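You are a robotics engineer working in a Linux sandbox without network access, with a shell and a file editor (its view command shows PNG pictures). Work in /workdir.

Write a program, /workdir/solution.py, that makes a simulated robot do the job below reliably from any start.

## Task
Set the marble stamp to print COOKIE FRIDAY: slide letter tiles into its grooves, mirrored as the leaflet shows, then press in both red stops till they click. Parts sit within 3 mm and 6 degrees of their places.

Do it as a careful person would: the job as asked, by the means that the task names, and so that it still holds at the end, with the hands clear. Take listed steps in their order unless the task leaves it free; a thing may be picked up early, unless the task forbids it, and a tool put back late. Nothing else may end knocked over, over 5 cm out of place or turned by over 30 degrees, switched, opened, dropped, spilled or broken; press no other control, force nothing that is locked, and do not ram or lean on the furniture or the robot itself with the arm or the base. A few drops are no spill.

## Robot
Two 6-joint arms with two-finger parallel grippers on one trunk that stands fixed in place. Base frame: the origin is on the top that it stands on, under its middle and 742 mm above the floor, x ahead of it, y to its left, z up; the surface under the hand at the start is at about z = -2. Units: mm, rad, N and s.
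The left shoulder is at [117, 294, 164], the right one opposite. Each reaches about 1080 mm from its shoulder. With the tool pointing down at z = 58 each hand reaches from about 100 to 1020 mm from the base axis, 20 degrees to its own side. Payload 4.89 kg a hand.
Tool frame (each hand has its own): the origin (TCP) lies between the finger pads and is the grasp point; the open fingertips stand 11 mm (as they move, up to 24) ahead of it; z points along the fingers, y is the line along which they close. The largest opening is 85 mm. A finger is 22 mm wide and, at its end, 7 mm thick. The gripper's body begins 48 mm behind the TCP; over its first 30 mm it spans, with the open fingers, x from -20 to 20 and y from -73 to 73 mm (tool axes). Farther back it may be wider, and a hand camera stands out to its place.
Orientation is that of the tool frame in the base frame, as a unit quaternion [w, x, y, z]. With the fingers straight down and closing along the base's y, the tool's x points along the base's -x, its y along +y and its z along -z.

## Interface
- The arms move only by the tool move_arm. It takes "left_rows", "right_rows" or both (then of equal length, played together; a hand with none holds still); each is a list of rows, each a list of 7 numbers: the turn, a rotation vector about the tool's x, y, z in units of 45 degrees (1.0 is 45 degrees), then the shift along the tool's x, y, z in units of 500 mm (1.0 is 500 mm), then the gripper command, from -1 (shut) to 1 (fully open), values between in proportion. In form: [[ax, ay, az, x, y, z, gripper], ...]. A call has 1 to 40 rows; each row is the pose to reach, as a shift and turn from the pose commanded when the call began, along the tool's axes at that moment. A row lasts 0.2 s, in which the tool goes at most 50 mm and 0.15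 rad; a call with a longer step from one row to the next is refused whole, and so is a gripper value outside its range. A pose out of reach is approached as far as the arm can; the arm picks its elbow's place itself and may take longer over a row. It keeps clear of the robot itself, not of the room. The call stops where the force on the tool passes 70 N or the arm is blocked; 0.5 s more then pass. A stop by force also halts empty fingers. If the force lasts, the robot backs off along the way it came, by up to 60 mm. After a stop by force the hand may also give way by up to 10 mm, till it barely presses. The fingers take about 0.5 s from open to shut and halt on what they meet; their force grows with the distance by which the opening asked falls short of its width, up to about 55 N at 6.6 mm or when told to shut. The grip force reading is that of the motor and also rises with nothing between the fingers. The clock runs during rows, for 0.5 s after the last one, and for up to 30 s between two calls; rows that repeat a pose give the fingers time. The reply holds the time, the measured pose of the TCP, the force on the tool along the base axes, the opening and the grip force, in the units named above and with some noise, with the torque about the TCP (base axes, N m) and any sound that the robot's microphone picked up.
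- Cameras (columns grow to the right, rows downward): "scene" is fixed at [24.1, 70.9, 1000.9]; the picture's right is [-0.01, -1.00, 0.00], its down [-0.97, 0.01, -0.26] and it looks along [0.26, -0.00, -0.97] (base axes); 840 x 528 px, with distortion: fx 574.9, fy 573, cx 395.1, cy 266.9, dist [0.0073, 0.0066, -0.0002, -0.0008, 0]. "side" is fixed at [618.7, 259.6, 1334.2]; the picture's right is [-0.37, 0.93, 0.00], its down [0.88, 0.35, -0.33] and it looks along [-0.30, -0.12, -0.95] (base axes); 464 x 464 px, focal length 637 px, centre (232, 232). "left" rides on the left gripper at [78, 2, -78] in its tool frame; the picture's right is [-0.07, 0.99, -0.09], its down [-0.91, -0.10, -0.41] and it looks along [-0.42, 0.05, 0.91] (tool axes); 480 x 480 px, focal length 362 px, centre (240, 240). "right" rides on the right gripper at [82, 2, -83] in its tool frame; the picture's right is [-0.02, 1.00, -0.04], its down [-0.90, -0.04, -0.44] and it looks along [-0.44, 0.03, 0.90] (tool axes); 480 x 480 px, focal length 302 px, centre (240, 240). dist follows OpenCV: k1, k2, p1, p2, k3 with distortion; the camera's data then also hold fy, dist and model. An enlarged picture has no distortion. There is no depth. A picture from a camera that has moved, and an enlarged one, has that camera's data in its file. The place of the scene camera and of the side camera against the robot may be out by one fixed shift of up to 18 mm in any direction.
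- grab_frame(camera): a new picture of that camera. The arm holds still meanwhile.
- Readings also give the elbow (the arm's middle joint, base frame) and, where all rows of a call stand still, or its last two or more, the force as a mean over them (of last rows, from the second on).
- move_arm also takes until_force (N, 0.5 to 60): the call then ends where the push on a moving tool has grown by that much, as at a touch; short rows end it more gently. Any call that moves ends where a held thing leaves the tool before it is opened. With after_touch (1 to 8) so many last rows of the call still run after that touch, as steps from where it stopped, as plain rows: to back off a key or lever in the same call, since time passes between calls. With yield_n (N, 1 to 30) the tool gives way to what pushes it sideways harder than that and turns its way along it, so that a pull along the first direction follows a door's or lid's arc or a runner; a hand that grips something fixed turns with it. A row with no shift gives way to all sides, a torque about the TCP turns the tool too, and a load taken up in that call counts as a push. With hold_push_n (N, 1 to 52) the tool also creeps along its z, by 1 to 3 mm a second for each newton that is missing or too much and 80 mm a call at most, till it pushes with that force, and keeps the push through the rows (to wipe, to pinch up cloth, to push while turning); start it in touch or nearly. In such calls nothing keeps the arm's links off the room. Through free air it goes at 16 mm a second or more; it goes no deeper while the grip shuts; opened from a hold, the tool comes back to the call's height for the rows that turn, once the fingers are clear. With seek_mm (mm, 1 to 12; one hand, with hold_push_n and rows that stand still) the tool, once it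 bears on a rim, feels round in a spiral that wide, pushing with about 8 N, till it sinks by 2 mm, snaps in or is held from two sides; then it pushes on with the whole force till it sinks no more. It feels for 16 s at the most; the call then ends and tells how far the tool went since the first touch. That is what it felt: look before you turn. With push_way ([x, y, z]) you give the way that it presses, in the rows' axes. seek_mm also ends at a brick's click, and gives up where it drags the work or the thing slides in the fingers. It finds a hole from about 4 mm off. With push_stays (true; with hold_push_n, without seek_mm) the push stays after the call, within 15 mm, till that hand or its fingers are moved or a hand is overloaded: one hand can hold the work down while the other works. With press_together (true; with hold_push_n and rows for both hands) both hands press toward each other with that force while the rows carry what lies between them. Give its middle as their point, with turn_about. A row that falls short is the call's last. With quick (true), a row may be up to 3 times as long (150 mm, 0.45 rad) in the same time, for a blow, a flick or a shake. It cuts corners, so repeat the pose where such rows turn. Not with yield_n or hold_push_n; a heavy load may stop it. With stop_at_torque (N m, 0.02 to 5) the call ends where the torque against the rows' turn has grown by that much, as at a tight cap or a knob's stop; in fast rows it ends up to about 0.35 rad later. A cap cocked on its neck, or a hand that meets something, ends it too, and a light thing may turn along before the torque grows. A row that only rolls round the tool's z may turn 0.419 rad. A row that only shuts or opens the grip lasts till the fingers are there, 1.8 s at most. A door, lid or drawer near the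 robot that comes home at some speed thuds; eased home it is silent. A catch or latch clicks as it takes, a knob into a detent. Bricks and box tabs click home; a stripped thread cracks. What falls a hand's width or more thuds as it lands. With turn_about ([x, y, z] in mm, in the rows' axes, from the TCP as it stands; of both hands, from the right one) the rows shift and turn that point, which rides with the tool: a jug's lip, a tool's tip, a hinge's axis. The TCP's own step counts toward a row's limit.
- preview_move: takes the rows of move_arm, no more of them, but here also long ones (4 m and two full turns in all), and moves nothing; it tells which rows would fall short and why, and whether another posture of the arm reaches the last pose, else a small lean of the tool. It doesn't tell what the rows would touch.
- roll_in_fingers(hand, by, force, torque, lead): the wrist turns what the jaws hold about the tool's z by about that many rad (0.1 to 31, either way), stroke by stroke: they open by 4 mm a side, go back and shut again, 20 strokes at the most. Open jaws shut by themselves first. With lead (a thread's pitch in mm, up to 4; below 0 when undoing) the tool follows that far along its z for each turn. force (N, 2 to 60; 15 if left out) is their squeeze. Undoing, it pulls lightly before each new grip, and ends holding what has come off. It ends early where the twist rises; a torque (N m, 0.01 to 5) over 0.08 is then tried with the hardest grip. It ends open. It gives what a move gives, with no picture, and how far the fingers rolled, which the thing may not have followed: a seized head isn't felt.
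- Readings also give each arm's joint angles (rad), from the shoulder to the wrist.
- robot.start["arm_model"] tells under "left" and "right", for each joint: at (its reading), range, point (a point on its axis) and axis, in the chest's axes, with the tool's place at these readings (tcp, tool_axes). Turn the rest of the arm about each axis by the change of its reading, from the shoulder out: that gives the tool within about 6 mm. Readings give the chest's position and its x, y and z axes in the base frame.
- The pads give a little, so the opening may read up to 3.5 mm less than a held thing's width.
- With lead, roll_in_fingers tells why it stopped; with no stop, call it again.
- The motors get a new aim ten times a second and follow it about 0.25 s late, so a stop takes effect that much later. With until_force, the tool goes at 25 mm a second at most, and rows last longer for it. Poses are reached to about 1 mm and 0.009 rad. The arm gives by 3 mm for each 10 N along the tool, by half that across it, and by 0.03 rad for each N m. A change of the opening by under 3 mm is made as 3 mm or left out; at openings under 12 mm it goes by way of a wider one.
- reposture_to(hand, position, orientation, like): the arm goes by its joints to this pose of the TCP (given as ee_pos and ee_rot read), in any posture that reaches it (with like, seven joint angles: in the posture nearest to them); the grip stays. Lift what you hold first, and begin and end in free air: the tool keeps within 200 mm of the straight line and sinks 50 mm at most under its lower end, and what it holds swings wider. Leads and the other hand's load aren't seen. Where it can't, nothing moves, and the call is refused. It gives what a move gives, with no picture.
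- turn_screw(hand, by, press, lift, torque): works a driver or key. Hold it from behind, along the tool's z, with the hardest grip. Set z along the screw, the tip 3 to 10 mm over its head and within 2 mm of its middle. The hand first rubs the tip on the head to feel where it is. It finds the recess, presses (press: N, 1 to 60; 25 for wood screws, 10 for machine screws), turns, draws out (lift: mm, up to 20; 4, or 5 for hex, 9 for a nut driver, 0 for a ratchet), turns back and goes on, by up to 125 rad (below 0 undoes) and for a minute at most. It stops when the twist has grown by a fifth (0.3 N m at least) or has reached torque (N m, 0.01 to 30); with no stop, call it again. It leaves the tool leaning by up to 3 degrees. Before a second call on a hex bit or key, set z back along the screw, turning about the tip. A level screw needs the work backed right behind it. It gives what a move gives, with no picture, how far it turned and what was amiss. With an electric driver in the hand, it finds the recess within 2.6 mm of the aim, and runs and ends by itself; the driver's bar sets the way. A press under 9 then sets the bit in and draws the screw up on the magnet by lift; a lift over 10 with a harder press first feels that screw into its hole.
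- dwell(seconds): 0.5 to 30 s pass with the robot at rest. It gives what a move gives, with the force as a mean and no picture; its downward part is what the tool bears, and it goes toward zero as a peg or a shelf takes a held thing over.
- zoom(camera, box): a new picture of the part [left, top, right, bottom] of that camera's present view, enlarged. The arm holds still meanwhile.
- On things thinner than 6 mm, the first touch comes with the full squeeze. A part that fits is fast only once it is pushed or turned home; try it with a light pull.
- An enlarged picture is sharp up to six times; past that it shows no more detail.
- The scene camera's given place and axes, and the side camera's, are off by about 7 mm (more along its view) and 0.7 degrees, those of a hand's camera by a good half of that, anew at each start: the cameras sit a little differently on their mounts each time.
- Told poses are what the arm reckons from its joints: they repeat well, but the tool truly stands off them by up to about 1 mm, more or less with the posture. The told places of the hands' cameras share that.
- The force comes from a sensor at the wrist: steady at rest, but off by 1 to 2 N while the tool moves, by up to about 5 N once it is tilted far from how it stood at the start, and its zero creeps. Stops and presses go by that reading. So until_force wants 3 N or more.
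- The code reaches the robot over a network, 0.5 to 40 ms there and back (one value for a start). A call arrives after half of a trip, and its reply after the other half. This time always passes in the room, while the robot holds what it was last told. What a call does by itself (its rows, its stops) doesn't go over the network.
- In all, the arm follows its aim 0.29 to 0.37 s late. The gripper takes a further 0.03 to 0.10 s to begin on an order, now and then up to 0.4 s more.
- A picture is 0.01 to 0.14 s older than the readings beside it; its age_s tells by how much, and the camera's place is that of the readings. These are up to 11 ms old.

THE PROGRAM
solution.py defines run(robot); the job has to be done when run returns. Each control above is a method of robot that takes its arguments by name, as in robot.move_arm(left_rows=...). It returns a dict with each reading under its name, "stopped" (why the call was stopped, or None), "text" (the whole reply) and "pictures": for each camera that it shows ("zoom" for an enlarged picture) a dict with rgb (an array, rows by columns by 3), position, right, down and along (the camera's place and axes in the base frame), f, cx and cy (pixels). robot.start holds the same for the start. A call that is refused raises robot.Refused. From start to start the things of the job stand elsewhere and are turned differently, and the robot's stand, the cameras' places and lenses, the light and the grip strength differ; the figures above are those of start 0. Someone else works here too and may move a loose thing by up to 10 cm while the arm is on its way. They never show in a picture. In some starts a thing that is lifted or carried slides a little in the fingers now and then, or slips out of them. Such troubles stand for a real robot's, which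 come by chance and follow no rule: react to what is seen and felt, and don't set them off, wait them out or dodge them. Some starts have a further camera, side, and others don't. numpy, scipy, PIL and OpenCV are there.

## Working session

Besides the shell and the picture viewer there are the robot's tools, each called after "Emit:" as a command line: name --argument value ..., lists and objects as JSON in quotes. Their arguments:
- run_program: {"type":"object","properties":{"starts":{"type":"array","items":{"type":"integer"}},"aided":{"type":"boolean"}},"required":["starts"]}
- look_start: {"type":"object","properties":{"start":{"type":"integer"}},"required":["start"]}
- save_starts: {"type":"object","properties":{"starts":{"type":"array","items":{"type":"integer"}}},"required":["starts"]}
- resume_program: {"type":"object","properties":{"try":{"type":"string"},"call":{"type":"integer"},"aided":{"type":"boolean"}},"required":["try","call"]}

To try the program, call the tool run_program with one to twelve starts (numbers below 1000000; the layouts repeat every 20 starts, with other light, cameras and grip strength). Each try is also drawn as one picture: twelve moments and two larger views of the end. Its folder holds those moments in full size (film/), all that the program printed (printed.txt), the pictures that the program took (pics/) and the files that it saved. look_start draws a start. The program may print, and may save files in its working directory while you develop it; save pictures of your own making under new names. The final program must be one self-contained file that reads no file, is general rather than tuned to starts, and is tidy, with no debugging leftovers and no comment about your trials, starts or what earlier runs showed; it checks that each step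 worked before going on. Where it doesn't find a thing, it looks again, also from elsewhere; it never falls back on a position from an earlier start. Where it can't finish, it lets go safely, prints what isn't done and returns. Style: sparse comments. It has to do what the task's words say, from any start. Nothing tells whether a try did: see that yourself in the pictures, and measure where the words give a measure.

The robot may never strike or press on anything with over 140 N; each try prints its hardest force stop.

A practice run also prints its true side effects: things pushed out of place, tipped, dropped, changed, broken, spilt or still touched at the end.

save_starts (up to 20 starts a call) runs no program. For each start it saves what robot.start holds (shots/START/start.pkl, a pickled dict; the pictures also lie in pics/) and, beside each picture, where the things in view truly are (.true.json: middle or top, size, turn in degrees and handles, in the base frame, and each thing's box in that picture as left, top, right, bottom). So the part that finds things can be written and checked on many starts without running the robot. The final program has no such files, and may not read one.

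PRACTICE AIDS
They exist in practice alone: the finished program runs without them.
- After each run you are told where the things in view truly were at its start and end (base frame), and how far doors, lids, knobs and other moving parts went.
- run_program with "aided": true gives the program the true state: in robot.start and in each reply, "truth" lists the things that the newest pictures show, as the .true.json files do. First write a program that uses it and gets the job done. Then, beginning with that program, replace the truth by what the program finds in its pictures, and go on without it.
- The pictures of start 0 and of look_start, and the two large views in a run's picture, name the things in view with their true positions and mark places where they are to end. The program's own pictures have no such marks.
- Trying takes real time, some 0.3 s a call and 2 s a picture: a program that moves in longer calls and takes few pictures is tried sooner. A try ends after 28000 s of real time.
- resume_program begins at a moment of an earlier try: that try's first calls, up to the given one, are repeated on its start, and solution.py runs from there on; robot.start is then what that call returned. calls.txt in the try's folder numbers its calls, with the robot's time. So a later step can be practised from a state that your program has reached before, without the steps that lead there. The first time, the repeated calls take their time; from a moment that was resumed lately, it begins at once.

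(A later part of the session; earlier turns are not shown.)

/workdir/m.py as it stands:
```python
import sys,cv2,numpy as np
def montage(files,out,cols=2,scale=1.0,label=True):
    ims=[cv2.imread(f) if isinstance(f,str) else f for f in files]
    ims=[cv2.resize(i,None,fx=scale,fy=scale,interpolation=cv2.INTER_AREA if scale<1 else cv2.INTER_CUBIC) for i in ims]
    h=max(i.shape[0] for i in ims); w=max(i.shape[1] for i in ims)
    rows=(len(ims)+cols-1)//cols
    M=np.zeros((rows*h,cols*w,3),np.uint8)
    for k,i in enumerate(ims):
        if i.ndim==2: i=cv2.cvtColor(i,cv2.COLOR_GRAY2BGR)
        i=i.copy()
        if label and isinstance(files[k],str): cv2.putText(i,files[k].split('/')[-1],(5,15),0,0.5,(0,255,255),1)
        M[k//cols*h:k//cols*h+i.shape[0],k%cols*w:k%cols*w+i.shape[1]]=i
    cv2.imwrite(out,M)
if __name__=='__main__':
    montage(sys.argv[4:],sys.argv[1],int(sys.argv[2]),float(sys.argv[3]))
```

Emit:
run_program --starts '[13,8,14,2]' --aided true

```text
start 13: the program ran to its end; ended at 562 s after 382 calls; force stops 0; side effects: none; picture: runs/018_start13/film.png
truly, at the start (base frame, mm): letter e tile middle [262.0, 333.0, 20.0], turned -82.0 degrees; letter i tile middle [236.0, 422.0, 20.0], turned 23.0 degrees; letter k tile middle [301.0, -53.0, 20.0], turned -102.0 degrees; letter o tile middle [393.0, -84.0, 20.0], turned 142.0 degrees; letter o tile middle [347.0, -168.0, 20.0], turned 20.0 degrees; letter c tile middle [321.0, -116.0, 20.0], turned 34.0 degrees; letter y tile middle [279.0, 467.0, 20.0], turned 140.0 degrees; letter a tile middle [221.0, 387.0, 20.0], turned -128.0 degrees; letter d tile middle [342.0, -47.0, 20.0], turned -71.0 degrees; letter i tile middle [303.0, 351.0, 20.0],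 turned 77.0 degrees; letter r tile middle [221.0, 300.0, 20.0], turned 168.0 degrees; letter f tile middle [305.0, -184.0, 20.0], turned 144.0 degrees; red stop middle [275.0, -151.0, 17.0], turned -46.0 degrees; red stop middle [193.0, 366.0, 17.0], turned -169.0 degrees; cookie stamp leaflet middle [553.0, 135.0, 130.0], turned -79.0 degrees; marble cookie stamp middle [316.0, 161.0, 15.0], turned -82.0 degrees
truly, at the end (base frame, mm): letter e tile middle [330.0, 231.0, 38.0], turned -81.0 degrees; letter i tile middle [295.0, 171.0, 38.0], turned -81.0 degrees; letter k tile middle [335.0, 195.0, 38.0], turned -81.0 degrees; letter o tile middle [339.0, 178.0, 38.0], turned 99.0 degrees; letter o tile middle [341.0, 160.0, 38.0], turned -81.0 degrees; letter c tile middle [344.0, 142.0, 38.0], turned -81.0 degrees; letter y tile middle [286.0, 224.0, 38.0], turned -81.0 degrees; letter a tile middle [289.0, 206.0, 38.0], turned -81.0 degrees; letter d tile middle [292.0, 189.0, 38.0], turned -81.0 degrees; letter i tile middle [333.0, 213.0, 38.0], turned 99.0 degrees; letter r tile middle [298.0, 153.0, 38.0], turned -81.0 degrees; letter f tile middle [300.0, 135.0, 38.0], turned -81.0 degrees; red stop middle [303.0, 116.0, 35.0], turned -98.0 degrees; red stop middle [347.0, 123.0, 35.0], turned 154.0 degrees; cookie stamp leaflet middle [553.0, 135.0, 130.0], turned -79.0 degrees; tumbler middle [462.0, -328.0, 41.0], turned 102.0 degrees
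Done: all tiles are set and both stops have clicked.

start 8: the program ran to its end; ended at 606 s after 399 calls; force stops 0; side effects: none; picture: runs/018_start8/film.png
truly, at the start (base frame, mm): letter e tile middle [345.0, -330.0, 20.0], turned -126.0 degrees; letter i tile middle [270.0, -283.0, 20.0], turned -98.0 degrees; letter k tile middle [248.0, -353.0, 20.0], turned -150.0 degrees; letter o tile middle [266.0, 264.0, 20.0], turned 112.0 degrees; letter o tile middle [286.0, -215.0, 20.0], turned -167.0 degrees; letter c tile middle [311.0, 247.0, 20.0], turned 43.0 degrees; letter y tile middle [340.0, -227.0, 20.0], turned 147.0 degrees; letter a tile middle [273.0, 179.0, 20.0], turned -143.0 degrees; letter d tile middle [319.0, 327.0, 20.0], turned 62.0 degrees; letter i tile middle [228.0, 172.0, 20.0], turned -19.0 degrees; letter r tile middle [305.0, -324.0, 20.0], turned -31.0 degrees; letter f tile middle [254.0, 305.0, 20.0], turned -166.0 degrees; red stop middle [202.0, 239.0, 17.0], turned 100.0 degrees; red stop middle [226.0, -296.0, 17.0], turned -166.0 degrees; cookie stamp leaflet middle [561.0, 25.0, 129.0], turned -84.0 degrees; tumbler middle [484.0, -297.0, 41.0], turned 84.0 degrees
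truly, at the end (base frame, mm): letter e tile middle [320.0, 84.0, 39.0], turned -68.0 degrees; letter i tile middle [299.0, 16.0, 39.0], turned -69.0 degrees; letter k tile middle [334.0, 50.0, 39.0], turned -68.0 degrees; letter o tile middle [348.0, 16.0, 39.0], turned 112.0 degrees; letter o tile middle [341.0, 33.0, 39.0], turned 112.0 degrees; letter c tile middle [354.0, -1.0, 39.0], turned -68.0 degrees; letter y tile middle [279.0, 67.0, 39.0], turned -68.0 degrees; letter a tile middle [286.0, 50.0, 39.0], turned -69.0 degrees; letter d tile middle [292.0, 33.0, 39.0], turned -69.0 degrees; letter i tile middle [327.0, 67.0, 39.0], turned -68.0 degrees; letter r tile middle [306.0, -1.0, 39.0], turned -69.0 degrees; letter f tile middle [312.0, -18.0, 39.0], turned -69.0 degrees; red stop middle [362.0, -19.0, 35.0], turned 90.0 degrees; red stop middle [320.0, -36.0, 35.0], turned 61.0 degrees; tumbler middle [484.0, -297.0, 41.0], turned 84.0 degrees
Done: all tiles are set and both stops have clicked.
[143] TROUBLE confirm<take the tile O is not where it was

start 14: the program ran to its end; ended at 640 s after 427 calls; force stops 0; side effects: none; picture: runs/018_start14/film.png
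truly, at the start (base frame, mm): letter e tile middle [308.0, -340.0, 15.0], turned 75.0 degrees; letter i tile middle [358.0, -336.0, 15.0], turned -120.0 degrees; letter k tile middle [422.0, -263.0, 15.0], turned -138.0 degrees; letter o tile middle [340.0, -211.0, 15.0], turned -141.0 degrees; letter o tile middle [306.0, 198.0, 15.0], turned -116.0 degrees; letter c tile middle [255.0, 164.0, 15.0], turned 98.0 degrees; letter y tile middle [316.0, 279.0, 15.0], turned 77.0 degrees; letter a tile middle [244.0, 215.0, 15.0], turned 88.0 degrees; letter d tile middle [381.0, -218.0, 15.0], turned -143.0 degrees; letter i tile middle [220.0, 173.0, 15.0], turned -167.0 degrees; letter r tile middle [346.0, -285.0, 15.0], turned 109.0 degrees; letter f tile middle [235.0, 277.0, 15.0], turned 11.0 degrees; red stop middle [312.0, -282.0, 12.0], turned 109.0 degrees; red stop middle [201.0, 232.0, 12.0], turned 2.0 degrees; cookie stamp leaflet middle [583.0, -18.0, 121.0], turned -77.0 degrees; tumbler middle [546.0, -450.0, 38.0], turned 131.0 degrees
truly, at the end (base frame, mm): letter e tile middle [339.0, 70.0, 32.0], turned -92.0 degrees; letter i tile middle [338.0, 54.0, 32.0], turned -92.0 degrees; letter k tile middle [338.0, 37.0, 32.0], turned -92.0 degrees; letter o tile middle [338.0, 21.0, 32.0], turned -92.0 degrees; letter o tile middle [337.0, 4.0, 32.0], turned -91.0 degrees; letter c tile middle [337.0, -12.0, 32.0], turned -91.0 degrees; letter y tile middle [298.0, 71.0, 32.0], turned -92.0 degrees; letter a tile middle [298.0, 55.0, 32.0], turned -92.0 degrees; letter d tile middle [298.0, 38.0, 32.0], turned -92.0 degrees; letter i tile middle [297.0, 22.0, 32.0], turned 88.0 degrees; letter r tile middle [296.0, 5.0, 32.0], turned -91.0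 degrees; letter f tile middle [296.0, -11.0, 32.0], turned -91.0 degrees; red stop middle [295.0, -29.0, 29.0], turned 78.0 degrees; red stop middle [336.0, -31.0, 29.0], turned -14.0 degrees
Done: all tiles are set and both stops have clicked.

start 2: the program ran to its end; ended at 680 s after 447 calls; force stops 0; side effects: none; picture: runs/018_start2/film.png
truly, at the start (base frame, mm): letter e tile middle [329.0, -262.0, 19.0], turned -8.0 degrees; letter i tile middle [262.0, -344.0, 19.0], turned 28.0 degrees; letter k tile middle [238.0, -240.0, 19.0], turned 60.0 degrees; letter o tile middle [248.0, 187.0, 19.0], turned 49.0 degrees; letter o tile middle [303.0, 305.0, 19.0], turned 146.0 degrees; letter c tile middle [297.0, 188.0, 19.0], turned 178.0 degrees; letter y tile middle [383.0, 283.0, 19.0], turned -51.0 degrees; letter a tile middle [226.0, -350.0, 19.0], turned -161.0 degrees; letter d tile middle [323.0, -204.0, 19.0], turned -96.0 degrees; letter i tile middle [372.0, 166.0, 19.0], turned 172.0 degrees; letter r tile middle [299.0, 244.0, 19.0], turned -108.0 degrees; letter f tile middle [265.0, -301.0, 19.0], turned -86.0 degrees; red stop middle [212.0, -299.0, 16.0], turned 6.0 degrees; red stop middle [260.0, 243.0, 16.0], turned -173.0 degrees; cookie stamp leaflet middle [545.0, 67.0, 121.0], turned -95.0 degrees; letter t tile middle [328.0, -334.0, 19.0], turned -80.0 degrees
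truly, at the end (base frame, mm): letter e tile middle [371.0, 44.0, 36.0], turned -98.0 degrees; letter i tile middle [323.0, 1.0, 36.0], turned 82.0 degrees; letter k tile middle [366.0, 11.0, 36.0], turned -98.0 degrees; letter o tile middle [364.0, -5.0, 36.0], turned 82.0 degrees; letter o tile middle [361.0, -21.0, 36.0], turned 82.0 degrees; letter c tile middle [358.0, -38.0, 36.0], turned -98.0 degrees; letter y tile middle [330.0, 50.0, 36.0], turned -98.0 degrees; letter a tile middle [328.0, 34.0, 36.0], turned -98.0 degrees; letter d tile middle [326.0, 17.0, 36.0], turned -98.0 degrees; letter i tile middle [368.0, 28.0, 36.0], turned 82.0 degrees; letter r tile middle [320.0, -15.0, 36.0], turned -98.0 degrees; letter f tile middle [319.0, -32.0, 36.0], turned -98.0 degrees; red stop middle [316.0, -50.0, 32.0], turned -142.0 degrees; red stop middle [356.0, -56.0, 32.0], turned -25.0 degrees
Done: all tiles are set and both stops have clicked.
[156] TROUBLE confirm<take the tile O is not where it was
[365] TROUBLE press<advance the stop did not click
```

```bash
cd /workdir && awk -F'[][]' '$2>=336 && $2<=447' runs/018_start2/trace.txt | grep -v "note \|identify" | cut -c1-200
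```

```text
[336] mv r slide<advance t 495.5 [316.7 -36.3 117.3] e [0.22 0.04 0.52] [0. 0. 2.] F [-0.2, 0.1, -0.7] M [0.0, -0.01, -0.04] w 24.3  
[337] fit 82 track_stamp<check stamp sup 0.79 d [-0.74  0.2   0.  ] [0.  0.  0.3] -> [341.3 -13.7  31.1] -99.0
[337] fit 82 misfit<check tile F sup 0.51 d [ 0.57 -0.23  0.  ] [0. 0. 5.] -> [317.9 -32.4  25.3] -98.9
[337] exam misfit<check tile F 0.80 [317.93 -32.44  25.35] yaw -98.93 s 0.9587 lean [0. 0.]
[337] seat tile F F 0.80 [0.07 0.28 0.  ]
[337] === fill red stop
[338] mv r park<make_way t 499.7 [ 445.1 -286.   470. ] e [-1.    0.07 -0.2 ] [4. 2. 2.] F [-0.6, -0.3, -0.4] M [0.05, -0.06, -0.03] w 24.3  
[339] plan seatings left cost 0.2 [ 4.2  0.  33.6] True lean 0.00
[340] mv l take<advance t 505.1 [261.3 240.7  68.5] e [-0.66  0.13  0.17] [-1. -2.  3.] F [-0.4, -0.4, 0.2] M [0.04, -0.09, 0.01] w 21.3  
[341] fit 83 confirm<take red stop sup 1.00 d [-0.25 -0.18 -0.13] [0.  0.  0.3] -> [260.  244.7   8.1] -59.7
[341] exam confirm<take red stop 0.96 [259.98 244.71   8.15] yaw -59.72 s 0.9587 lean [0. 0.]
[341] fit 83 ranged<confirm red stop sup 1.00 d [-0.11 -0.01 -0.18] [ 0.  0. -0.] -> [259.9 244.8   8. ] -59.7
[341] fit 83 ranged<confirm red stop sup 1.00 d [4.25 0.4  7.57] [ 0.  0. -0.] -> [259.9 244.8   7.9] -59.7
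[341] fit 83 ranged<confirm red stop sup 1.00 d [-4.48 -0.43 -7.95] [ 0.  0. -0.] -> [259.9 244.8   8. ] -59.7
[342] mv l take<advance t 507.7 [262.  241.3  40.3] e [-0.21 -0.13 -0.06] [ 1. -3.  0.] F [-0.6, 0.4, 0.1] M [-0.06, -0.12, 0.01] w 21.3  
[343] mv l close<take t 509.6 [262.  241.3  40.3] e [-0.16 -0.21 -0.16] [ 1. -3.  0.] F [-0.7, 0.1, 0.7] M [-0.02, -0.14, 0.0] w 15.9  
[344] mv l carry<advance t 514.8 [354.  -64.9  74.8] e [-0.52  0.47  0.09] [ 1. -2. -4.] F [-0.7, 0.2, 0.1] M [-0.03, -0.12, -0.01] w 15.9  
[345] fit 84 carry<advance red stop sup 0.73 d [ 0.34  1.08 -0.2 ] [-0.  0.  0.] -> [355.3 -60.8  42.3] -98.8
[345] fit 84 carry<advance red stop sup 0.70 d [-0.52  1.   -1.78] [-0.1 -1.9  0. ] -> [355.3 -59.9  40.7] -98.8
[345] fit 84 carry<advance red stop sup 0.77 d [ 1.95  1.   -0.12] [-0.  -8.7  0. ] -> [355.2 -60.4  42.2] -98.8
[345] fit 84 carry<advance red stop sup 0.97 d [-2.61  1.12 -2.37] [-0.   0.7  0. ] -> [355.4 -60.3  39.9] -98.8
[346] fit 85 track_stamp<carry stamp sup 0.88 d [-1.45  0.11  0.  ] [0.  0.  0.5] -> [341.7 -12.2  31.1] -98.5
[347] mv l lower<advance t 516.8 [353.4 -65.   66.5] e [-0.27  0.1   0.21] [ 4. -1.  4.] F [-0.7, 0.0, 0.4] M [-0.01, -0.11, 0.0] w 15.9  
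[348] mv l lower<advance t 518.6 [353.4 -65.   60.7] e [-0.25 -0.2   0.56] [ 4. -1.  4.] F [-0.7, 0.0, 0.6] M [-0.01, -0.12, -0.01] w 15.9  
[349] mv l lower<advance t 519.5 [353.4 -65.   60. ] e [-0.38 -0.2  -0.1 ] [ 4. -1.  4.] F [-0.7, 0.2, 0.6] M [-0.05, -0.12, -0.01] w 15.9  
[350] mv l release<lower t 520.7 [353.4 -65.   60. ] e [-0.38 -0.2  -0.1 ] [ 2.  1. -5.] F [-0.6, -0.1, 0.3] M [0.01, -0.11, -0.01] w 22.8  
[351] mv l press<advance t 521.9 [355.5 -58.6  76.7] e [-0.18 -0.42 -0.54] [0. 3. 2.] F [-0.3, 0.2, -0.2] M [-0.02, -0.07, 0.01] w 22.8  
[352] mv l press<advance t 523.5 [355.5 -58.6  76.7] e [ 0.17 -0.13 -0.39] [ 3. -3.  2.] F [-0.8, 0.3, 0.0] M [-0.06, -0.14, 0.0] w 0.0  
[353] mv l press<advance t 525.5 [355.5 -58.6  65.7] e [-0.03 -0.04  0.16] [ 3. -3.  2.] F [-0.8, 0.1, 0.0] M [-0.01, -0.13, 0.01] w 0.0  
[354] mv l press<advance t 527.0 [355.5 -58.6  63.7] e [ 0.16 -0.17 -1.14] [ 1. -2.  2.] F [-1.4, 0.8, 3.4] M [0.02, -0.1, 0.01] w 0.0  
[355] mv l press<advance t 528.4 [355.5 -58.6  61.7] e [ 0.14 -0.26 -3.04] [ 1. -2.  2.] F [-2.1, 1.8, 7.3] M [0.01, -0.05, -0.02] w 0.0  
[356] mv l press<advance t 529.8 [355.5 -58.6  59.7] e [ 0.14 -0.26 -4.94] [ 3. -0.  5.] F [-2.9, 3.0, 12.2] M [0.02, 0.01, -0.02] w 0.0  
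[357] mv l press<advance t 531.2 [355.5 -58.6  57.7] e [ 0.13 -0.36 -6.84] [ 3. -0.  5.] F [-3.8, 4.4, 17.0] M [-0.01, 0.07, -0.04] w 0.0  
[358] mv l press<advance t 532.7 [355.5 -58.6  55.7] e [ 0.13 -0.36 -8.84] [2. 1. 5.] F [-5.0, 5.7, 22.0] M [-0.04, 0.07, -0.04] w 0.0  
[359] mv l press<advance t 534.1 [355.5 -58.6  53.7] e [  0.11  -0.46 -10.74] [2. 4. 5.] F [-6.0, 6.8, 27.2] M [-0.02, 0.11, -0.06] w 0.0  
[360] mv l press<advance t 535.5 [355.5 -58.6  51.7] e [  0.1   -0.56 -12.74] [2. 4. 5.] F [-6.2, 7.4, 29.6] M [-0.01, 0.14, -0.08] w 0.0  
[361] mv l press<advance t 537.0 [355.5 -58.6  49.7] e [  0.11  -0.46 -14.64] [3. 5. 5.] F [-4.9, 6.7, 33.9] M [-0.06, 0.1, -0.05] w 0.0  
[362] mv l press<advance t 538.4 [355.5 -58.6  47.7] e [  0.18  -0.67 -16.64] [0. 6. 5.] F [-7.5, 9.6, 39.4] M [-0.04, 0.22, -0.09] w 0.0  
[363] mv l press<advance t 539.8 [355.5 -58.6  45.7] e [  0.2   -0.58 -18.24] [3. 8. 5.] F [-6.8, 8.9, 43.9] M [-0.07, 0.2, -0.09] w 0.0  
[364] mv l press<advance t 541.2 [355.5 -58.6  77.7] e [-0.02  0.67  0.46] [ 3. -3.  2.] F [-0.8, -0.6, -0.4] M [0.08, -0.13, -0.02] w 0.0  
[365] mv l press<advance t 542.5 [355.5 -58.6 117.7] e [ 0.04 -0.25 -0.34] [ 1. -4.  2.] F [-0.9, 0.0, -0.7] M [0.0, -0.16, -0.01] w 24.9  
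[365] TROUBLE press<advance the stop did not click
[366] mv l let_go<recover t 543.7 [355.5 -58.6 117.7] e [ 0.04 -0.23 -0.21] [ 1. -4.  2.] F [-0.9, -0.2, -0.8] M [0.04, -0.16, -0.01] w 24.9  
[367] mv l let_go<recover t 544.5 [355.5 -58.6 157.7] e [-0.    0.28 -0.01] [ 4. -1.  2.] F [-0.3, 0.0, -0.9] M [0.01, -0.06, 0.0] w 24.9  
[368] mv l park<make_way t 548.2 [445.1 286.  470. ] e [0.   0.53 0.4 ] [4. 4. 0.] F [0.1, -0.1, -0.3] M [0.01, -0.04, 0.0] w 24.9  
[370] mv r from_above<find_stamp t 551.7 [372.1  37.7 453.5] e [-0.34  0.04  0.11] [ 2. -0.  2.] F [0.0, 0.0, -0.4] M [-0.03, 0.04, -0.04] w 85.2  
[372] fit 87 track_stamp<find_stamp stamp sup 0.68 d [ 2.72 -0.08  0.  ] [ 0.   0.  -0.3] -> [341.2 -14.9  31.1] -98.8
[374] mv r from_above<survey t 554.0 [432.4 -46.4 340.7] e [-0.28 -0.11 -0.31] [4. 0. 3.] F [-1.2, -0.4, 0.4] M [0.05, -0.14, -0.01] w 85.2  
[376] mv r from_above<survey t 555.7 [347.3  23.3 340.7] e [-0.23  0.34  0.22] [1. 1. 1.] F [-0.1, -0.2, 0.2] M [0.0, -0.02, -0.03] w 85.2  
[377] === fill red stop
[378] plan removals right cost 4.8 [-20.4   0.   10. ] False lean 0.00
[379] mv r take<advance t 563.2 [354.5 -75.4  81. ] e [0.42 0.4  0.1 ] [ 1.  4. -2.] F [-0.2, -0.3, 0.3] M [0.04, -0.02, 0.0] w 22.5  
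[380] fit 90 confirm<take red stop sup 0.99 d [-0.28  0.2  -0.59] [ 1.6  0.  -0. ] -> [355.3 -65.9  33.7] -90.0
[380] exam confirm<take red stop 0.86 [355.32 -65.88  33.68] yaw -90.00 s 0.9587 lean [89.9 -4.1]
[380] fit 90 ranged<confirm red stop sup 0.99 d [-0.31 -0.02 -0.17] [-0.  0. -0.] -> [355.3 -65.7  34. ] -90.0
[380] fit 90 ranged<confirm red stop sup 0.99 d [-8.29 -0.32 -4.11] [-0.  0. -0.] -> [355.3 -65.8  33.9] -90.0
[380] fit 90 ranged<confirm red stop sup 0.99 d [7.68 0.29 3.78] [-0.  0. -0.] -> [355.3 -65.7  34.1] -90.0
[381] mv r take<advance t 565.6 [354.9 -75.5  53.3] e [ 0.1   1.02 -2.52] [ 2.  4. -1.] F [-0.3, -0.2, 1.0] M [0.05, 0.0, -0.01] w 22.5 stopped in row 7 (right hand): the force on the tool changed by 
[382] mv r take<advance t 566.4 [355.9 -75.4  56.3] e [ 0.35 -1.02  0.4 ] [ 0. -0. -3.] F [0.1, -0.7, 0.9] M [0.08, 0.02, -0.02] w 22.5  
[383] mv r close<take t 568.2 [355.9 -75.4  56.3] e [ 0.46 -0.92  0.2 ] [-1. -1. -3.] F [-0.1, -0.5, 0.5] M [0.04, 0.01, 0.0] w 15.6  
[385] mv r set_down<advance t 574.4 [ 140.  -134.9   38.8] e [ 0.08  1.12 -0.58] [0. 3. 1.] F [0.0, -0.4, 0.9] M [0.06, 0.01, -0.01] w 15.6  
[386] mv r set_down<advance t 576.7 [ 140.  -134.9   12.8] e [  0.61   0.04 -13.38] [0. 3. 1.] F [0.2, 0.2, 0.6] M [-0.02, 0.02, -0.02] w 15.6 stopped in row 9 (right hand): the force on the tool chan
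[387] mv r release<set_down t 578.0 [ 139.8 -135.5   26.2] e [-0.   0.   0.1] [-0. -0.  0.] F [-0.2, -0.3, -0.1] M [0.02, -0.02, -0.03] w 21.9  
[388] mv r set_down<advance t 578.8 [ 139.8 -135.4   66.2] e [-0.03  0.96 -0.2 ] [0. 0. 0.] F [0.1, 0.1, -0.6] M [-0.02, 0.02, -0.03] w 21.9  
[389] mv r park<make_way t 582.6 [ 445.1 -286.   470. ] e [ 0.8   0.57 -1.1 ] [-6.  0.  0.] F [-1.0, -0.2, -0.3] M [0.01, -0.1, -0.04] w 21.9  
[391] mv l from_above<survey t 587.1 [  99.7 -199.8  338.8] e [ 0.07  0.53 -0.32] [-0. -4. -4.] F [0.1, 0.2, 0.2] M [-0.02, -0.01, 0.0] w 85.2  
[393] mv l from_above<survey t 588.7 [ 208.6 -184.1  338.8] e [0.6  0.44 0.21] [ 1. -5. -4.] F [-0.6, 0.1, 0.3] M [-0.02, -0.12, -0.03] w 85.2  
[394] === fill red stop
[395] mv l park<make_way t 592.9 [445.1 286.  470. ] e [-0.4   0.63  0.1 ] [ 0.  2. -2.] F [-0.4, 0.2, -0.3] M [-0.03, -0.1, 0.0] w 85.2  
[396] plan seatings right cost 0.0 [15.8  0.  33.2] True lean 1.05
[397] mv r take<advance t 599.0 [152.8 -90.9  31.8] e [-0.08 -0.54  1.16] [0. 5. 3.] F [1.1, -1.7, -0.6] M [0.0, 0.14, -0.27] w 21.9  
[398] fit 93 confirm<take red stop sup 0.99 d [-0.64 -0.1   0.64] [-1.6  0.   0. ] -> [ 137.8 -146.     2.1] -167.6
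[398] exam confirm<take red stop 0.81 [ 137.83 -145.96    2.08] yaw -167.59 s 0.9587 lean [-86.7  24.1]
[398] fit 93 ranged<confirm red stop sup 0.99 d [-0.71 -0.01 -0.49] [ 0. -0.  0.] -> [ 137.7 -146.4    1.4] -167.6
[398] fit 93 ranged<confirm red stop sup 0.97 d [6.64 0.1  4.51] [ 0. -0.  0.] -> [ 137.7 -146.5    1.3] -167.6
[398] fit 93 ranged<confirm red stop sup 0.83 d [-7.31 -0.11 -4.88] [ 0. -0.  0.] -> [ 137.9 -145.8    2.2] -167.6
[399] mv r take<advance t 601.6 [ 146.4 -115.3   17.2] e [ 0.2  -0.52  0.15] [ 2. -1.  1.] F [1.6, -0.7, 1.2] M [-0.01, 0.2, -0.3] w 21.9  
[400] mv r close<take t 603.4 [ 146.4 -115.3   17.2] e [ 0.16 -0.08  0.08] [-0.  3.  0.] F [1.0, -1.2, 3.6] M [-0.2, 0.22, -0.27] w 15.6  
[401] mv r carry<advance t 609.0 [352.3 -77.1  74.4] e [0.56 0.06 0.36] [ 3.  1. -2.] F [-0.6, 1.4, 0.7] M [-0.19, -0.1, -0.12] w 15.6  
[402] fit 94 carry<advance red stop sup 1.00 d [-0.04  0.04  0.17] [0. 0. 0.] -> [354.6 -62.5  42.2] -98.8
[403] fit 95 track_stamp<carry stamp sup 0.76 d [-3.22 -0.73  0.  ] [0.  0.  0.2] -> [341.  -11.6  31.1] -98.6
[404] mv r lower<advance t 610.8 [353.  -69.1  64.6] e [ 0.87  0.07 -0.23] [5. 1. 2.] F [-0.9, 0.4, 0.4] M [-0.06, -0.15, -0.14] w 15.6  
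[405] mv r lower<advance t 612.6 [353.  -69.1  58.9] e [ 0.26 -0.13  0.18] [ 6. -1.  1.] F [-0.5, 0.7, 2.4] M [-0.12, -0.1, -0.1] w 15.6  
[406] mv r lower<advance t 613.5 [353.  -69.1  58.2] e [ 0.01 -0.14 -0.45] [ 6. -1.  1.] F [-0.3, 0.7, 2.1] M [-0.11, -0.08, -0.1] w 15.6  
[407] mv r release<lower t 614.5 [353.  -69.1  58.2] e [ 0.36 -0.06 -0.07] [-1.  2. -5.] F [-1.6, 0.1, 2.4] M [-0.05, -0.13, -0.12] w 22.8  
[408] mv r press<advance t 616.1 [354.7 -58.   76.7] e [ 0.61 -0.51  0.36] [ 3.  5. -2.] F [-0.4, -0.1, 0.0] M [0.02, -0.06, -0.04] w 22.8  
[409] mv r press<advance t 617.8 [354.8 -58.1  76.6] e [ 0.32 -0.3   0.1 ] [ 3.  5. -2.] F [-0.5, -0.2, 0.0] M [0.04, -0.05, -0.04] w 0.0  
[410] mv r press<advance t 619.8 [354.7 -58.   65.7] e [-0.1  -0.51 -3.34] [ 3.  3. -2.] F [-1.4, -0.8, 9.8] M [-0.01, 0.05, -0.02] w 0.0  
[411] mv r press<advance t 621.2 [354.7 -58.   63.7] e [-0.31 -0.57 -5.24] [ 3.  3. -2.] F [-3.0, -1.8, 14.2] M [-0.06, 0.08, -0.01] w 0.0  
[412] mv r press<advance t 622.6 [354.7 -58.   61.7] e [-0.43 -0.66 -7.14] [ 3.  3. -2.] F [-4.1, -3.4, 19.7] M [-0.03, 0.14, 0.0] w 0.0  
[413] mv r press<advance t 624.0 [354.7 -58.   59.7] e [-0.21 -0.59 -9.14] [ 4.  1. -2.] F [-4.4, -1.8, 24.5] M [-0.06, 0.09, 0.0] w 0.0  
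[414] mv r press<advance t 625.5 [354.7 -58.   57.7] e [ -0.56  -0.84 -10.94] [ 3.  3. -5.] F [-6.6, -4.3, 30.1] M [-0.13, 0.12, 0.0] w 0.0  
[415] mv r press<advance t 626.9 [354.7 -58.   55.7] e [ -0.37  -0.97 -12.84] [ 4.  1. -5.] F [-6.3, -3.2, 34.7] M [-0.13, 0.14, 0.0] w 0.0  
[416] mv r press<advance t 628.3 [354.7 -58.   53.7] e [  0.17  -0.04 -14.04] [ 3.  3. -5.] F [-8.7, -6.8, 38.5] M [-0.06, 0.19, 0.02] w 0.0  snap
[417] mv r press<advance t 629.5 [354.7 -58.   77.7] e [ 0.06 -0.13 -0.04] [ 3.  5. -4.] F [-0.7, 0.1, 0.2] M [-0.03, -0.07, -0.04] w 0.0  
[418] mv r press<advance t 630.8 [354.7 -58.  117.7] e [ 0.26 -0.15  0.26] [-0. -3. -2.] F [-0.5, -1.1, -0.1] M [0.15, -0.06, -0.03] w 24.9  
[419] fit 96 track_stamp<check stamp sup 0.86 d [0.86 0.71 0.  ] [ 0.  0. -0.] -> [341.5 -12.6  31.1] -98.6
[419] fit 96 misfit<check red stop sup 0.98 d [0.38 0.18 0.  ] [0.  0.  3.9] -> [356.1 -54.9  25.3] -94.7
[419] exam misfit<check red stop 0.91 [356.1  -54.89  25.35] yaw -94.68 s 0.9587 lean [0. 0.]
[419] seat red stop p 0.91 [-0.18  0.24  0.07]
[419] === fill red stop
[420] mv r park<make_way t 634.6 [ 445.1 -286.   470. ] e [ 0.3  -0.73 -0.1 ] [0. 0. 0.] F [-0.5, 0.5, -0.5] M [-0.03, -0.05, -0.03] w 24.9  
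[421] short choose<advance left hand would fall short: row 7, 8, 9, 10 (row 7: the arm would meet the other arm; short by 86.0 mm and 0.0 rad; another posture of the arm reaches the last pose)
[422] plan seatings left cost 0.2 [ 4.2  0.  33.6] True lean 0.00
[423] mv l take<advance t 640.9 [ 214.5 -297.    68.5] e [ 0.01  0.73 -0.33] [ 1. -2.  2.] F [-0.2, 0.1, 0.1] M [-0.02, -0.05, 0.0] w 22.5  
[424] fit 97 confirm<take red stop sup 0.98 d [-0.76 -0.2  -0.6 ] [ 0.   0.  -0.1] -> [ 211.1 -298.6    7.7] 45.2
[424] exam confirm<take red stop 0.87 [ 211.14 -298.57    7.68] yaw 45.18 s 0.9587 lean [0. 0.]
[424] fit 97 ranged<confirm red stop sup 1.00 d [-0.38 -0.03 -0.63] [ 0.  0. -0.] -> [ 210.9 -298.9    7. ] 45.2
[424] fit 97 ranged<confirm red stop sup 1.00 d [3.97 0.38 7.14] [ 0.  0. -0.] -> [ 210.9 -298.9    7. ] 45.2
[424] fit 97 ranged<confirm red stop sup 1.00 d [-4.72 -0.43 -8.41] [ 0.  0. -0.] -> [ 210.9 -298.8    7.1] 45.2
[425] mv l take<advance t 643.3 [ 214.  -295.7   39.9] e [0.2  0.15 0.27] [ 1. -2.  0.] F [-0.1, 0.2, -0.3] M [-0.01, -0.04, 0.0] w 22.5  
[426] mv l close<take t 644.6 [ 214.  -295.7   39.9] e [0.2  0.15 0.07] [ 1. -2.  0.] F [0.1, -0.2, 0.5] M [0.03, -0.01, 0.0] w 15.6  
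[428] mv l carry<advance t 653.6 [314.1 -57.6  74.8] e [-0.06 -0.23 -0.11] [-2. -1.  1.] F [-0.6, 0.3, -0.1] M [-0.04, -0.12, 0.0] w 15.6  
[429] fit 98 carry<advance red stop sup 0.79 d [ 0.42  1.01 -0.18] [-0.  0.  0.] -> [315.8 -54.2  42.5] -98.6
[430] fit 99 track_stamp<carry stamp sup 0.77 d [0.3  1.32 0.  ] [0.  0.  0.1] -> [342.8 -13.1  31.1] -98.4
[431] mv l lower<advance t 655.4 [315.2 -52.9  65.4] e [-0.17 -0.71 -0.32] [-2. -2.  3.] F [-0.8, 0.1, 0.4] M [-0.02, -0.14, 0.0] w 15.6  
[432] mv l lower<advance t 657.2 [315.2 -52.9  59.6] e [-0.56 -0.56  0.53] [-4. -3.  3.] F [-1.0, 1.5, 0.1] M [0.04, -0.08, 0.01] w 15.6  
[433] mv l lower<advance t 658.0 [315.2 -52.9  59. ] e [-0.56 -0.56 -0.24] [-4. -3.  3.] F [-1.3, 1.7, 0.0] M [0.04, -0.1, 0.01] w 15.6  
[434] mv l release<lower t 659.3 [315.2 -52.9  59. ] e [-0.54 -0.46 -0.24] [ 5. -1.  3.] F [-0.6, -0.2, -0.2] M [0.04, -0.1, 0.0] w 21.9  
[435] mv l press<advance t 660.3 [316.1 -53.5  76.7] e [-0.54  0.11 -0.04] [-0. -3.  3.] F [-0.5, 0.3, -0.2] M [-0.04, -0.09, 0.0] w 21.9  
[436] mv l press<advance t 661.9 [316.1 -53.4  76.7] e [-0.4   0.09  0.07] [-0. -3.  3.] F [-0.3, 0.4, -0.3] M [-0.06, -0.08, 0.0] w 0.0  
[437] mv l press<advance t 664.0 [316.1 -53.5  65.7] e [ 0.13 -0.8  -2.64] [0. 0. 3.] F [-0.6, 0.5, 8.2] M [0.02, -0.05, 0.01] w 0.0  
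[438] mv l press<advance t 665.4 [316.1 -53.5  63.7] e [ 0.42 -0.94 -4.54] [-0. -3.  3.] F [-1.7, 1.2, 10.6] M [0.11, -0.03, 0.01] w 0.0  
[439] mv l press<advance t 666.8 [316.1 -53.5  61.7] e [ 0.19 -0.4  -5.94] [-0. -3.  3.] F [-2.9, 3.6, 16.4] M [0.09, 0.01, 0.03] w 0.0  snap
[440] mv l press<advance t 668.0 [316.1 -53.5  77.7] e [0.05 0.02 0.26] [-0. -3.  3.] F [-0.7, -0.2, -0.5] M [0.04, -0.12, -0.02] w 0.0  
[441] mv l press<advance t 669.2 [316.1 -53.5 117.7] e [-0.03  0.14 -0.24] [0. 0. 3.] F [-0.8, -0.1, -0.4] M [0.02, -0.14, -0.01] w 24.9  
[442] fit 100 track_stamp<check stamp sup 0.85 d [ 0.57 -0.29  0.  ] [ 0.   0.  -0.2] -> [342.4 -13.6  31.1] -98.6
[442] fit 100 misfit<check red stop sup 0.98 d [ 0.25 -0.34  0.  ] [0.  0.  0.9] -> [316.4 -49.7  25.3] -97.7
[442] exam misfit<check red stop 0.90 [316.45 -49.69  25.35] yaw -97.68 s 0.9587 lean [0. 0.]
[442] seat red stop p 0.90 [-0.28  0.19  0.02]
[443] mv l park<make_way t 672.9 [445.1 286.  470. ] e [ 0.6   0.83 -0.1 ] [ 4. -4.  2.] F [-0.2, 0.3, -0.1] M [-0.04, -0.07, -0.01] w 24.9  
[445] mv r from_above<inspect t 676.6 [372.4  35.5 213.5] e [-0.17  0.    0.77] [-2. -1. -2.] F [-0.3, -0.1, -0.3] M [-0.01, 0.0, -0.03] w 85.2  
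[446] fit 101 track_stamp<inspect stamp sup 0.55 d [-0.06 -0.66  0.  ] [ 0.  0. -0.] -> [341.8 -13.4  31.1] -98.6
[446] fit 101 misfit<inspect tile E sup 0.67 d [-0.25  0.35  0.  ] [0.  0.  0.5] -> [371.2  44.6  25.3] -98.1
[446] exam misfit<inspect tile E 0.84 [371.22  44.57  25.35] yaw -98.14 s 0.9587 lean [0. 0.]
[446] seat tile E E 0.84 [-0.53 -0.07  0.01]
[446] fit 101 misfit<inspect tile I sup 0.55 d [0.06 0.04 0.  ] [0.  0.  4.9] -> [368.   28.1  25.3] -98.7
[446] exam misfit<inspect tile I 0.95 [367.98  28.14  25.35] yaw -98.73 s 0.9587 lean [0. 0.]
[446] seat tile I I 0.95 [-0.48 -0.85 -0.  ]
[446] fit 101 misfit<inspect tile K sup 0.56 d [-0.01 -0.09  0.  ] [ 0.   0.  -0.8] -> [366.1  11.8  25.3] -99.4
[446] exam misfit<inspect tile K 0.84 [366.07  11.8   25.35] yaw -99.39 s 0.9587 lean [0. 0.]
[446] seat tile K K 0.84 [-0.73 -0.26 -0.01]
[446] fit 101 misfit<inspect tile O sup 0.64 d [-0.11 -0.23  0.  ] [0.  0.  8.3] -> [363.8  -4.9  25.3] -100.3
[446] exam misfit<inspect tile O 0.85 [363.85  -4.86  25.35] yaw -100.31 s 0.9587 lean [0. 0.]
[446] seat tile O O 0.85 [-0.6   0.06 -0.03]
[446] fit 101 misfit<inspect tile O sup 0.62 d [-0.16 -0.26  0.  ] [ 0.   0.  -7.1] -> [361.3 -21.4  25.3] -95.7
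[446] exam misfit<inspect tile O 0.86 [361.26 -21.38  25.35] yaw -95.71 s 0.9587 lean [0. 0.]
[446] seat tile O O 0.86 [-0.56 -0.02  0.05]
[446] fit 101 misfit<inspect tile C sup 0.72 d [0.29 0.28 0.  ] [ 0.   0.  -0.3] -> [358.5 -37.7  25.3] -98.9
[446] exam misfit<inspect tile C 0.88 [358.5  -37.74  25.35] yaw -98.91 s 0.9587 lean [0. 0.]
[446] seat tile C C 0.88 [-0.66 -0.31 -0.  ]
[446] fit 101 misfit<inspect tile Y sup 0.65 d [ 0.05 -0.33  0.  ] [0.  0.  0.5] -> [330.   50.5  25.3] -98.2
[446] exam misfit<inspect tile Y 0.95 [330.02  50.52  25.35] yaw -98.17 s 0.9587 lean [0. 0.]
[446] seat tile Y Y 0.95 [-0.22 -0.79  0.01]
[446] fit 101 misfit<inspect tile A sup 0.67 d [-0.02 -0.11  0.  ] [0.  0.  0.4] -> [327.7  34.1  25.3] -98.2
[446] exam misfit<inspect tile A 0.94 [327.74  34.06  25.35] yaw -98.22 s 0.9587 lean [0. 0.]
[446] seat tile A A 0.94 [-0.3  -0.56  0.01]
[446] fit 101 misfit<inspect tile D sup 0.59 d [ 0.05 -0.49  0.  ] [ 0.   0.  -2.6] -> [325.6  17.6  25.3] -96.3
[446] exam misfit<inspect tile D 0.92 [325.56  17.58  25.35] yaw -96.26 s 0.9587 lean [0. 0.]
[446] seat tile D D 0.92 [-0.35 -0.24  0.04]
[446] fit 101 misfit<inspect tile I sup 0.51 d [ 0.24 -0.17  0.  ] [0.  0.  0.4] -> [322.6   0.8  25.3] -98.2
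[446] exam misfit<inspect tile I 0.91 [322.64   0.82  25.35] yaw -98.21 s 0.9587 lean [0. 0.]
[446] seat tile I I 0.91 [-0.02 -0.62  0.01]
[446] fit 101 misfit<inspect tile R sup 0.47 d [ 0.17 -0.37  0.  ] [0.  0.  0.8] -> [320.3 -15.2  25.3] -97.9
[446] exam misfit<inspect tile R 0.84 [320.27 -15.19  25.35] yaw -97.85 s 0.9587 lean [0. 0.]
[446] seat tile R R 0.84 [-0.53 -0.57  0.01]
[446] fit 101 misfit<inspect tile F sup 0.75 d [ 0.46 -0.14  0.  ] [0.  0.  0.4] -> [318.7 -32.   25.3] -98.2
[446] exam misfit<inspect tile F 0.89 [318.65 -31.96  25.35] yaw -98.24 s 0.9587 lean [0. 0.]
[446] seat tile F F 0.89 [-0.38  0.39  0.01]
[446] fit 101 misfit<inspect red stop sup 0.82 d [-0.16 -0.45  0.  ] [ 0.   0.  -0.9] -> [356.3 -55.6  25.3] -99.5
[446] exam misfit<inspect red stop 0.90 [356.33 -55.63  25.35] yaw -99.52 s 0.9587 lean [0. 0.]
[446] seat red stop p 0.90 [-0.33  0.25 -0.02]
[446] fit 101 misfit<inspect red stop sup 0.85 d [-0.51  0.35  0.  ] [ 0.   0.  -0.4] -> [315.7 -49.7  25.3] -99.0
[446] exam misfit<inspect red stop 0.91 [315.68 -49.67  25.35] yaw -98.99 s 0.9587 lean [0. 0.]
[446] seat red stop p 0.91 [-0.11  0.09 -0.01]
[447] mv r park<withdraw t 680.2 [ 445.1 -286.   470. ] e [ 0.6  -0.13  0.1 ] [-4.  0.  4.] F [-0.4, 0.2, -0.7] M [-0.03, -0.03, -0.04] w 85.2  
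```

```bash
cd /workdir && for s in 13 8 14 2; do echo == $s; grep " seat " runs/018_start$s/trace.txt | cut -d' ' -f5- | tr -s ' ' | tr '\n' ';' ; echo; grep -c stale runs/018_start$s/trace.txt; grep " plan " runs/018_start$s/trace.txt | grep -v "lean 0.00"; done
```

```text
== 13
E 0.82 [-0.11 0.03 -0. ];I 0.84 [ 0.29 -0.51 -0. ];K 0.94 [-0.61 -0.15 -0. ];O 0.88 [-0.02 0.5 0. ];O 0.88 [0.16 0.22 0. ];C 0.89 [-0.21 0.28 0.01];Y 0.86 [ 0.01 -0.81 0. ];A 0.94 [4.55 0.16 0.03];A 0.96 [-0.27 -0.42 0. ];D 0.87 [-0.68 0.28 -0.01];I 0.92 [0.08 0.13 0. ];R 0.82 [0.13 0.1 0.02];F 0.87 [-0.61 0.01 0. ];p 0.92 [-0.18 0.18 -0.01];p 0.91 [-0.23 0.04 -0.07];E 0.94 [-0.01 0.23 -0. ];I 0.97 [-0.08 -0.25 0. ];K 0.93 [-0.11 -0.47 0. ];O 0.94 [-0.08 0.15 0.01];O 0.90 [ 0.06 -0.35 -0. ];C 0.91 [ 0.15 -0.27 -0.01];Y 0.97 [-0.21 -0.59 0. ];A 0.96 [-0.23 -0.38 0. ];D 0.95 [-0.24 -0.28 0. ];I 0.96 [-0.35 0.01 0.01];R 0.91 [-0.19 0.18 0.01];F 0.89 [-0.11 -0.47 -0. ];p 0.90 [ 0.25 -0.21 0. ];p 0.91 [ 0.17 -0.34 0.01];
0
[193] plan seatings left cost 10.1 [-4.   0.  33.4] False lean 0.25
== 8
E 0.84 [ 0.31 0.06 -0. ];I 0.96 [-0.38 -0.28 -0. ];K 0.87 [ 0.3 -0.46 0. ];O 0.88 [0.39 0.23 0.01];O 0.92 [-0.53 0.46 -0.01];C 0.91 [-0.27 -0.48 0.01];Y 0.95 [ 0.05 0.02 -0.01];A 0.91 [ 0.43 0.5 -0.01];D 0.89 [ 0.31 -0.4 -0.01];I 0.95 [-0.28 -0.21 0. ];R 0.82 [-0.19 -0.24 0. ];F 0.89 [-0.37 -0.19 0. ];p 0.89 [-0.05 0.13 -0.02];p 0.89 [-0.02 0.12 0.05];E 0.94 [ 0.05 -0.04 -0. ];I 0.98 [ 0.09 -0.24 -0. ];F 0.47 [-4.14 3.1 -0. ];O 0.91 [ 0.04 -0. -0.01];O 0.88 [ 0.03 0.17 -0.02];C 0.94 [ 0.06 -0.61 -0.01];Y 0.96 [-0.15 -0.17 -0. ];A 0.96 [-0.1 0.31 -0. ];D 0.95 [-0.11 -0.46 0. ];I 0.97 [-0.1 -0.3 -0. ];R 0.91 [-0.02 -0.39 -0. ];F 0.91 [ 0.01 -0.44 -0. ];p 0.90 [ 0.36 -0.28 0.01];p 0.89 [ 0.16 -0.4 0. ];K 0.90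 [ 0.01 -0.63 -0.01];
0
== 14
E 0.78 [-0.01 -0.53 -0. ];I 0.94 [ 0.1 -0.51 -0. ];K 0.92 [-0.28 -0.05 -0.01];O 0.85 [-0.17 0.16 0. ];O 0.91 [-0.04 0.16 -0. ];C 0.88 [-0.16 0.42 -0. ];Y 0.92 [ 0.13 -0.28 -0.01];A 0.90 [ 0.14 -0.32 -0.01];D 0.88 [-0.42 0.67 -0.01];I 0.95 [-0.3 0.64 0. ];R 0.80 [-0.36 -0.2 0. ];F 0.91 [-0.6 0.05 0. ];p 0.91 [ 0.16 0.06 -0.04];p 0.91 [-0.37 0.08 -0.06];E 0.87 [ 0.21 -0.33 0. ];I 0.96 [ 0.11 -0.27 -0. ];K 0.89 [-0.07 0.28 0. ];O 0.90 [-0.12 0.23 0. ];O 0.89 [-0.13 -0.01 0.01];C 0.93 [-0.21 0.57 -0.01];Y 0.96 [ 0.26 -0.1 0. ];A 0.96 [0.13 0.05 0. ];D 0.93 [ 0.04 0.63 -0. ];I 0.96 [-0.05 0.63 -0. ];R 0.90 [-0.14 0.01 0.01];F 0.92 [-0.22 0.21 0. ];p 0.90 [-0.03 0.25 0. ];p 0.89 [0.03 0.26 0. ];
0
== 2
E 0.76 [ 0.07 1.05 -0.01];I 0.91 [ 0.1 -0.28 -0.01];K 0.86 [ 0.4 0.25 -0.01];O 0.85 [-0.48 0.27 -0.01];O 0.87 [-0.29 0.59 -0.01];C 0.87 [-0.23 -0.42 0. ];Y 0.91 [-0.36 -0.52 -0. ];A 0.86 [ 0.01 -0.24 0. ];D 0.88 [-0.53 0.02 -0.01];I 0.93 [-0.17 -0.73 -0. ];R 0.79 [-0.18 -0.12 -0.01];F 0.80 [0.07 0.28 0. ];p 0.91 [-0.18 0.24 0.07];p 0.90 [-0.28 0.19 0.02];E 0.84 [-0.53 -0.07 0.01];I 0.95 [-0.48 -0.85 -0. ];K 0.84 [-0.73 -0.26 -0.01];O 0.85 [-0.6 0.06 -0.03];O 0.86 [-0.56 -0.02 0.05];C 0.88 [-0.66 -0.31 -0. ];Y 0.95 [-0.22 -0.79 0.01];A 0.94 [-0.3 -0.56 0.01];D 0.92 [-0.35 -0.24 0.04];I 0.91 [-0.02 -0.62 0.01];R 0.84 [-0.53 -0.57 0.01];F 0.89 [-0.38 0.39 0.01];p 0.90 [-0.33 0.25 -0.02];p 0.91 [-0.11 0.09 -0.01];
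0
[396] plan seatings right cost 0.0 [15.8  0.  33.2] True lean 1.05
```

```bash
cd /workdir && grep -h -B2 snap runs/018_start{13,8,14}/trace.txt | cut -c1-160; OMP_NUM_THREADS=1 python3 dev/lg.py 18/2 84,85,98,99,95,101 3 0.9
```

```text
[353] mv r press<advance t 519.6 [347.3 119.7  80.8] e [ 0.1  -0.36  0.36] [1. 1. 1.] F [1.2, -0.4, 0.1] M [0.03, 0.15, -0.05] w 0.0  
[354] mv r press<advance t 521.6 [347.3 119.7  69.8] e [-0.31 -0.97 -2.4 ] [3. 0. 1.] F [0.7, -0.4, 6.4] M [0.01, 0.13, -0.02] w 0.0  
[355] mv r press<advance t 523.0 [347.3 119.7  67.8] e [-0.12 -0.23 -3.2 ] [6. 0. 1.] F [2.2, -0.6, 7.7] M [-0.02, 0.18, -0.03] w 0.0  snap
--
[372] mv r press<advance t 545.7 [303.7 112.7  80.8] e [ 0.25 -0.2  -0.18] [1. 1. 3.] F [1.0, 0.3, -0.3] M [-0.09, 0.14, -0.05] w 0.0  
[373] mv r press<advance t 547.7 [303.6 112.7  69.8] e [-0.3  -0.42 -2.3 ] [3. 0. 3.] F [0.6, 0.2, 5.1] M [-0.08, 0.12, -0.03] w 0.0  
[374] mv r press<advance t 549.2 [303.6 112.7  67.8] e [-0.27 -0.62 -3.3 ] [1. 2. 3.] F [-0.4, -1.9, 8.0] M [-0.1, 0.14, -0.03] w 0.0  snap
--
[357] mv r press<advance t 532.1 [362.8 -23.3  80.9] e [ 0.11 -0.17  0.27] [ 2. -1. -3.] F [0.4, -0.4, -0.2] M [0.06, 0.05, 0.0] w 23.6  
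[358] mv r press<advance t 533.8 [362.8 -23.3  80.9] e [ 0.1  -0.16  0.25] [ 2. -1. -3.] F [0.4, -0.1, -0.3] M [0.02, 0.06, 0.0] w 0.0  
[359] mv r press<advance t 535.9 [362.8 -23.3  69.9] e [ 0.02 -0.21 -1.43] [ 2. -1. -3.] F [-0.9, -1.2, 5.9] M [0.06, 0.05, 0.01] w 0.0  snap
--
[385] mv l press<advance t 582.2 [321.  -37.8  80.9] e [-0.24 -0.22 -0.43] [ 0.  0. -2.] F [-0.3, 0.9, -1.2] M [-0.13, -0.06, -0.02] w 23.6  
[386] mv l press<advance t 583.8 [321.  -37.8  80.9] e [-0.22 -0.2  -0.29] [ 0.  0. -2.] F [-0.1, 0.4, -1.2] M [-0.07, -0.04, -0.02] w 0.0  
[387] mv l press<advance t 585.9 [321.  -37.8  69.9] e [ 0.19 -0.48 -1.53] [ 0.  0. -2.] F [-0.8, 1.2, 4.2] M [-0.06, -0.02, -0.03] w 0.0  snap
--
[399] mv r press<advance t 595.4 [335.9 -34.5  73.5] e [-0.2  -0.35  0.08] [0. 0. 4.] F [1.2, 0.2, 0.0] M [-0.04, 0.2, 0.02] w 22.4  
[400] mv r press<advance t 597.1 [336.  -34.5  73.5] e [-0.19 -0.32  0.17] [0. 0. 4.] F [1.2, 0.3, 0.1] M [-0.05, 0.21, 0.02] w 0.0  
[401] mv r press<advance t 599.2 [335.9 -34.5  62.5] e [-0.11 -0.45 -1.52] [0. 0. 4.] F [0.0, -1.1, 6.2] M [-0.03, 0.17, 0.03] w 0.0  snap
--
[417] mv r press<advance t 621.2 [295.1 -33.9  73.5] e [ 0.17 -0.19  0.08] [ 0.  0. -0.] F [1.4, 0.0, -0.4] M [0.02, 0.22, 0.0] w 22.4  
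[418] mv r press<advance t 623.0 [295.1 -33.9  73.5] e [ 0.16 -0.17  0.07] [ 0.  0. -0.] F [1.7, -0.2, -0.5] M [0.05, 0.26, 0.0] w 0.0  
[419] mv r press<advance t 625.1 [295.1 -33.9  62.5] e [ 0.47 -0.29 -1.22] [ 0.  0. -0.] F [1.0, -1.1, 5.4] M [0.03, 0.32, 0.0] w 0.0  snap
```

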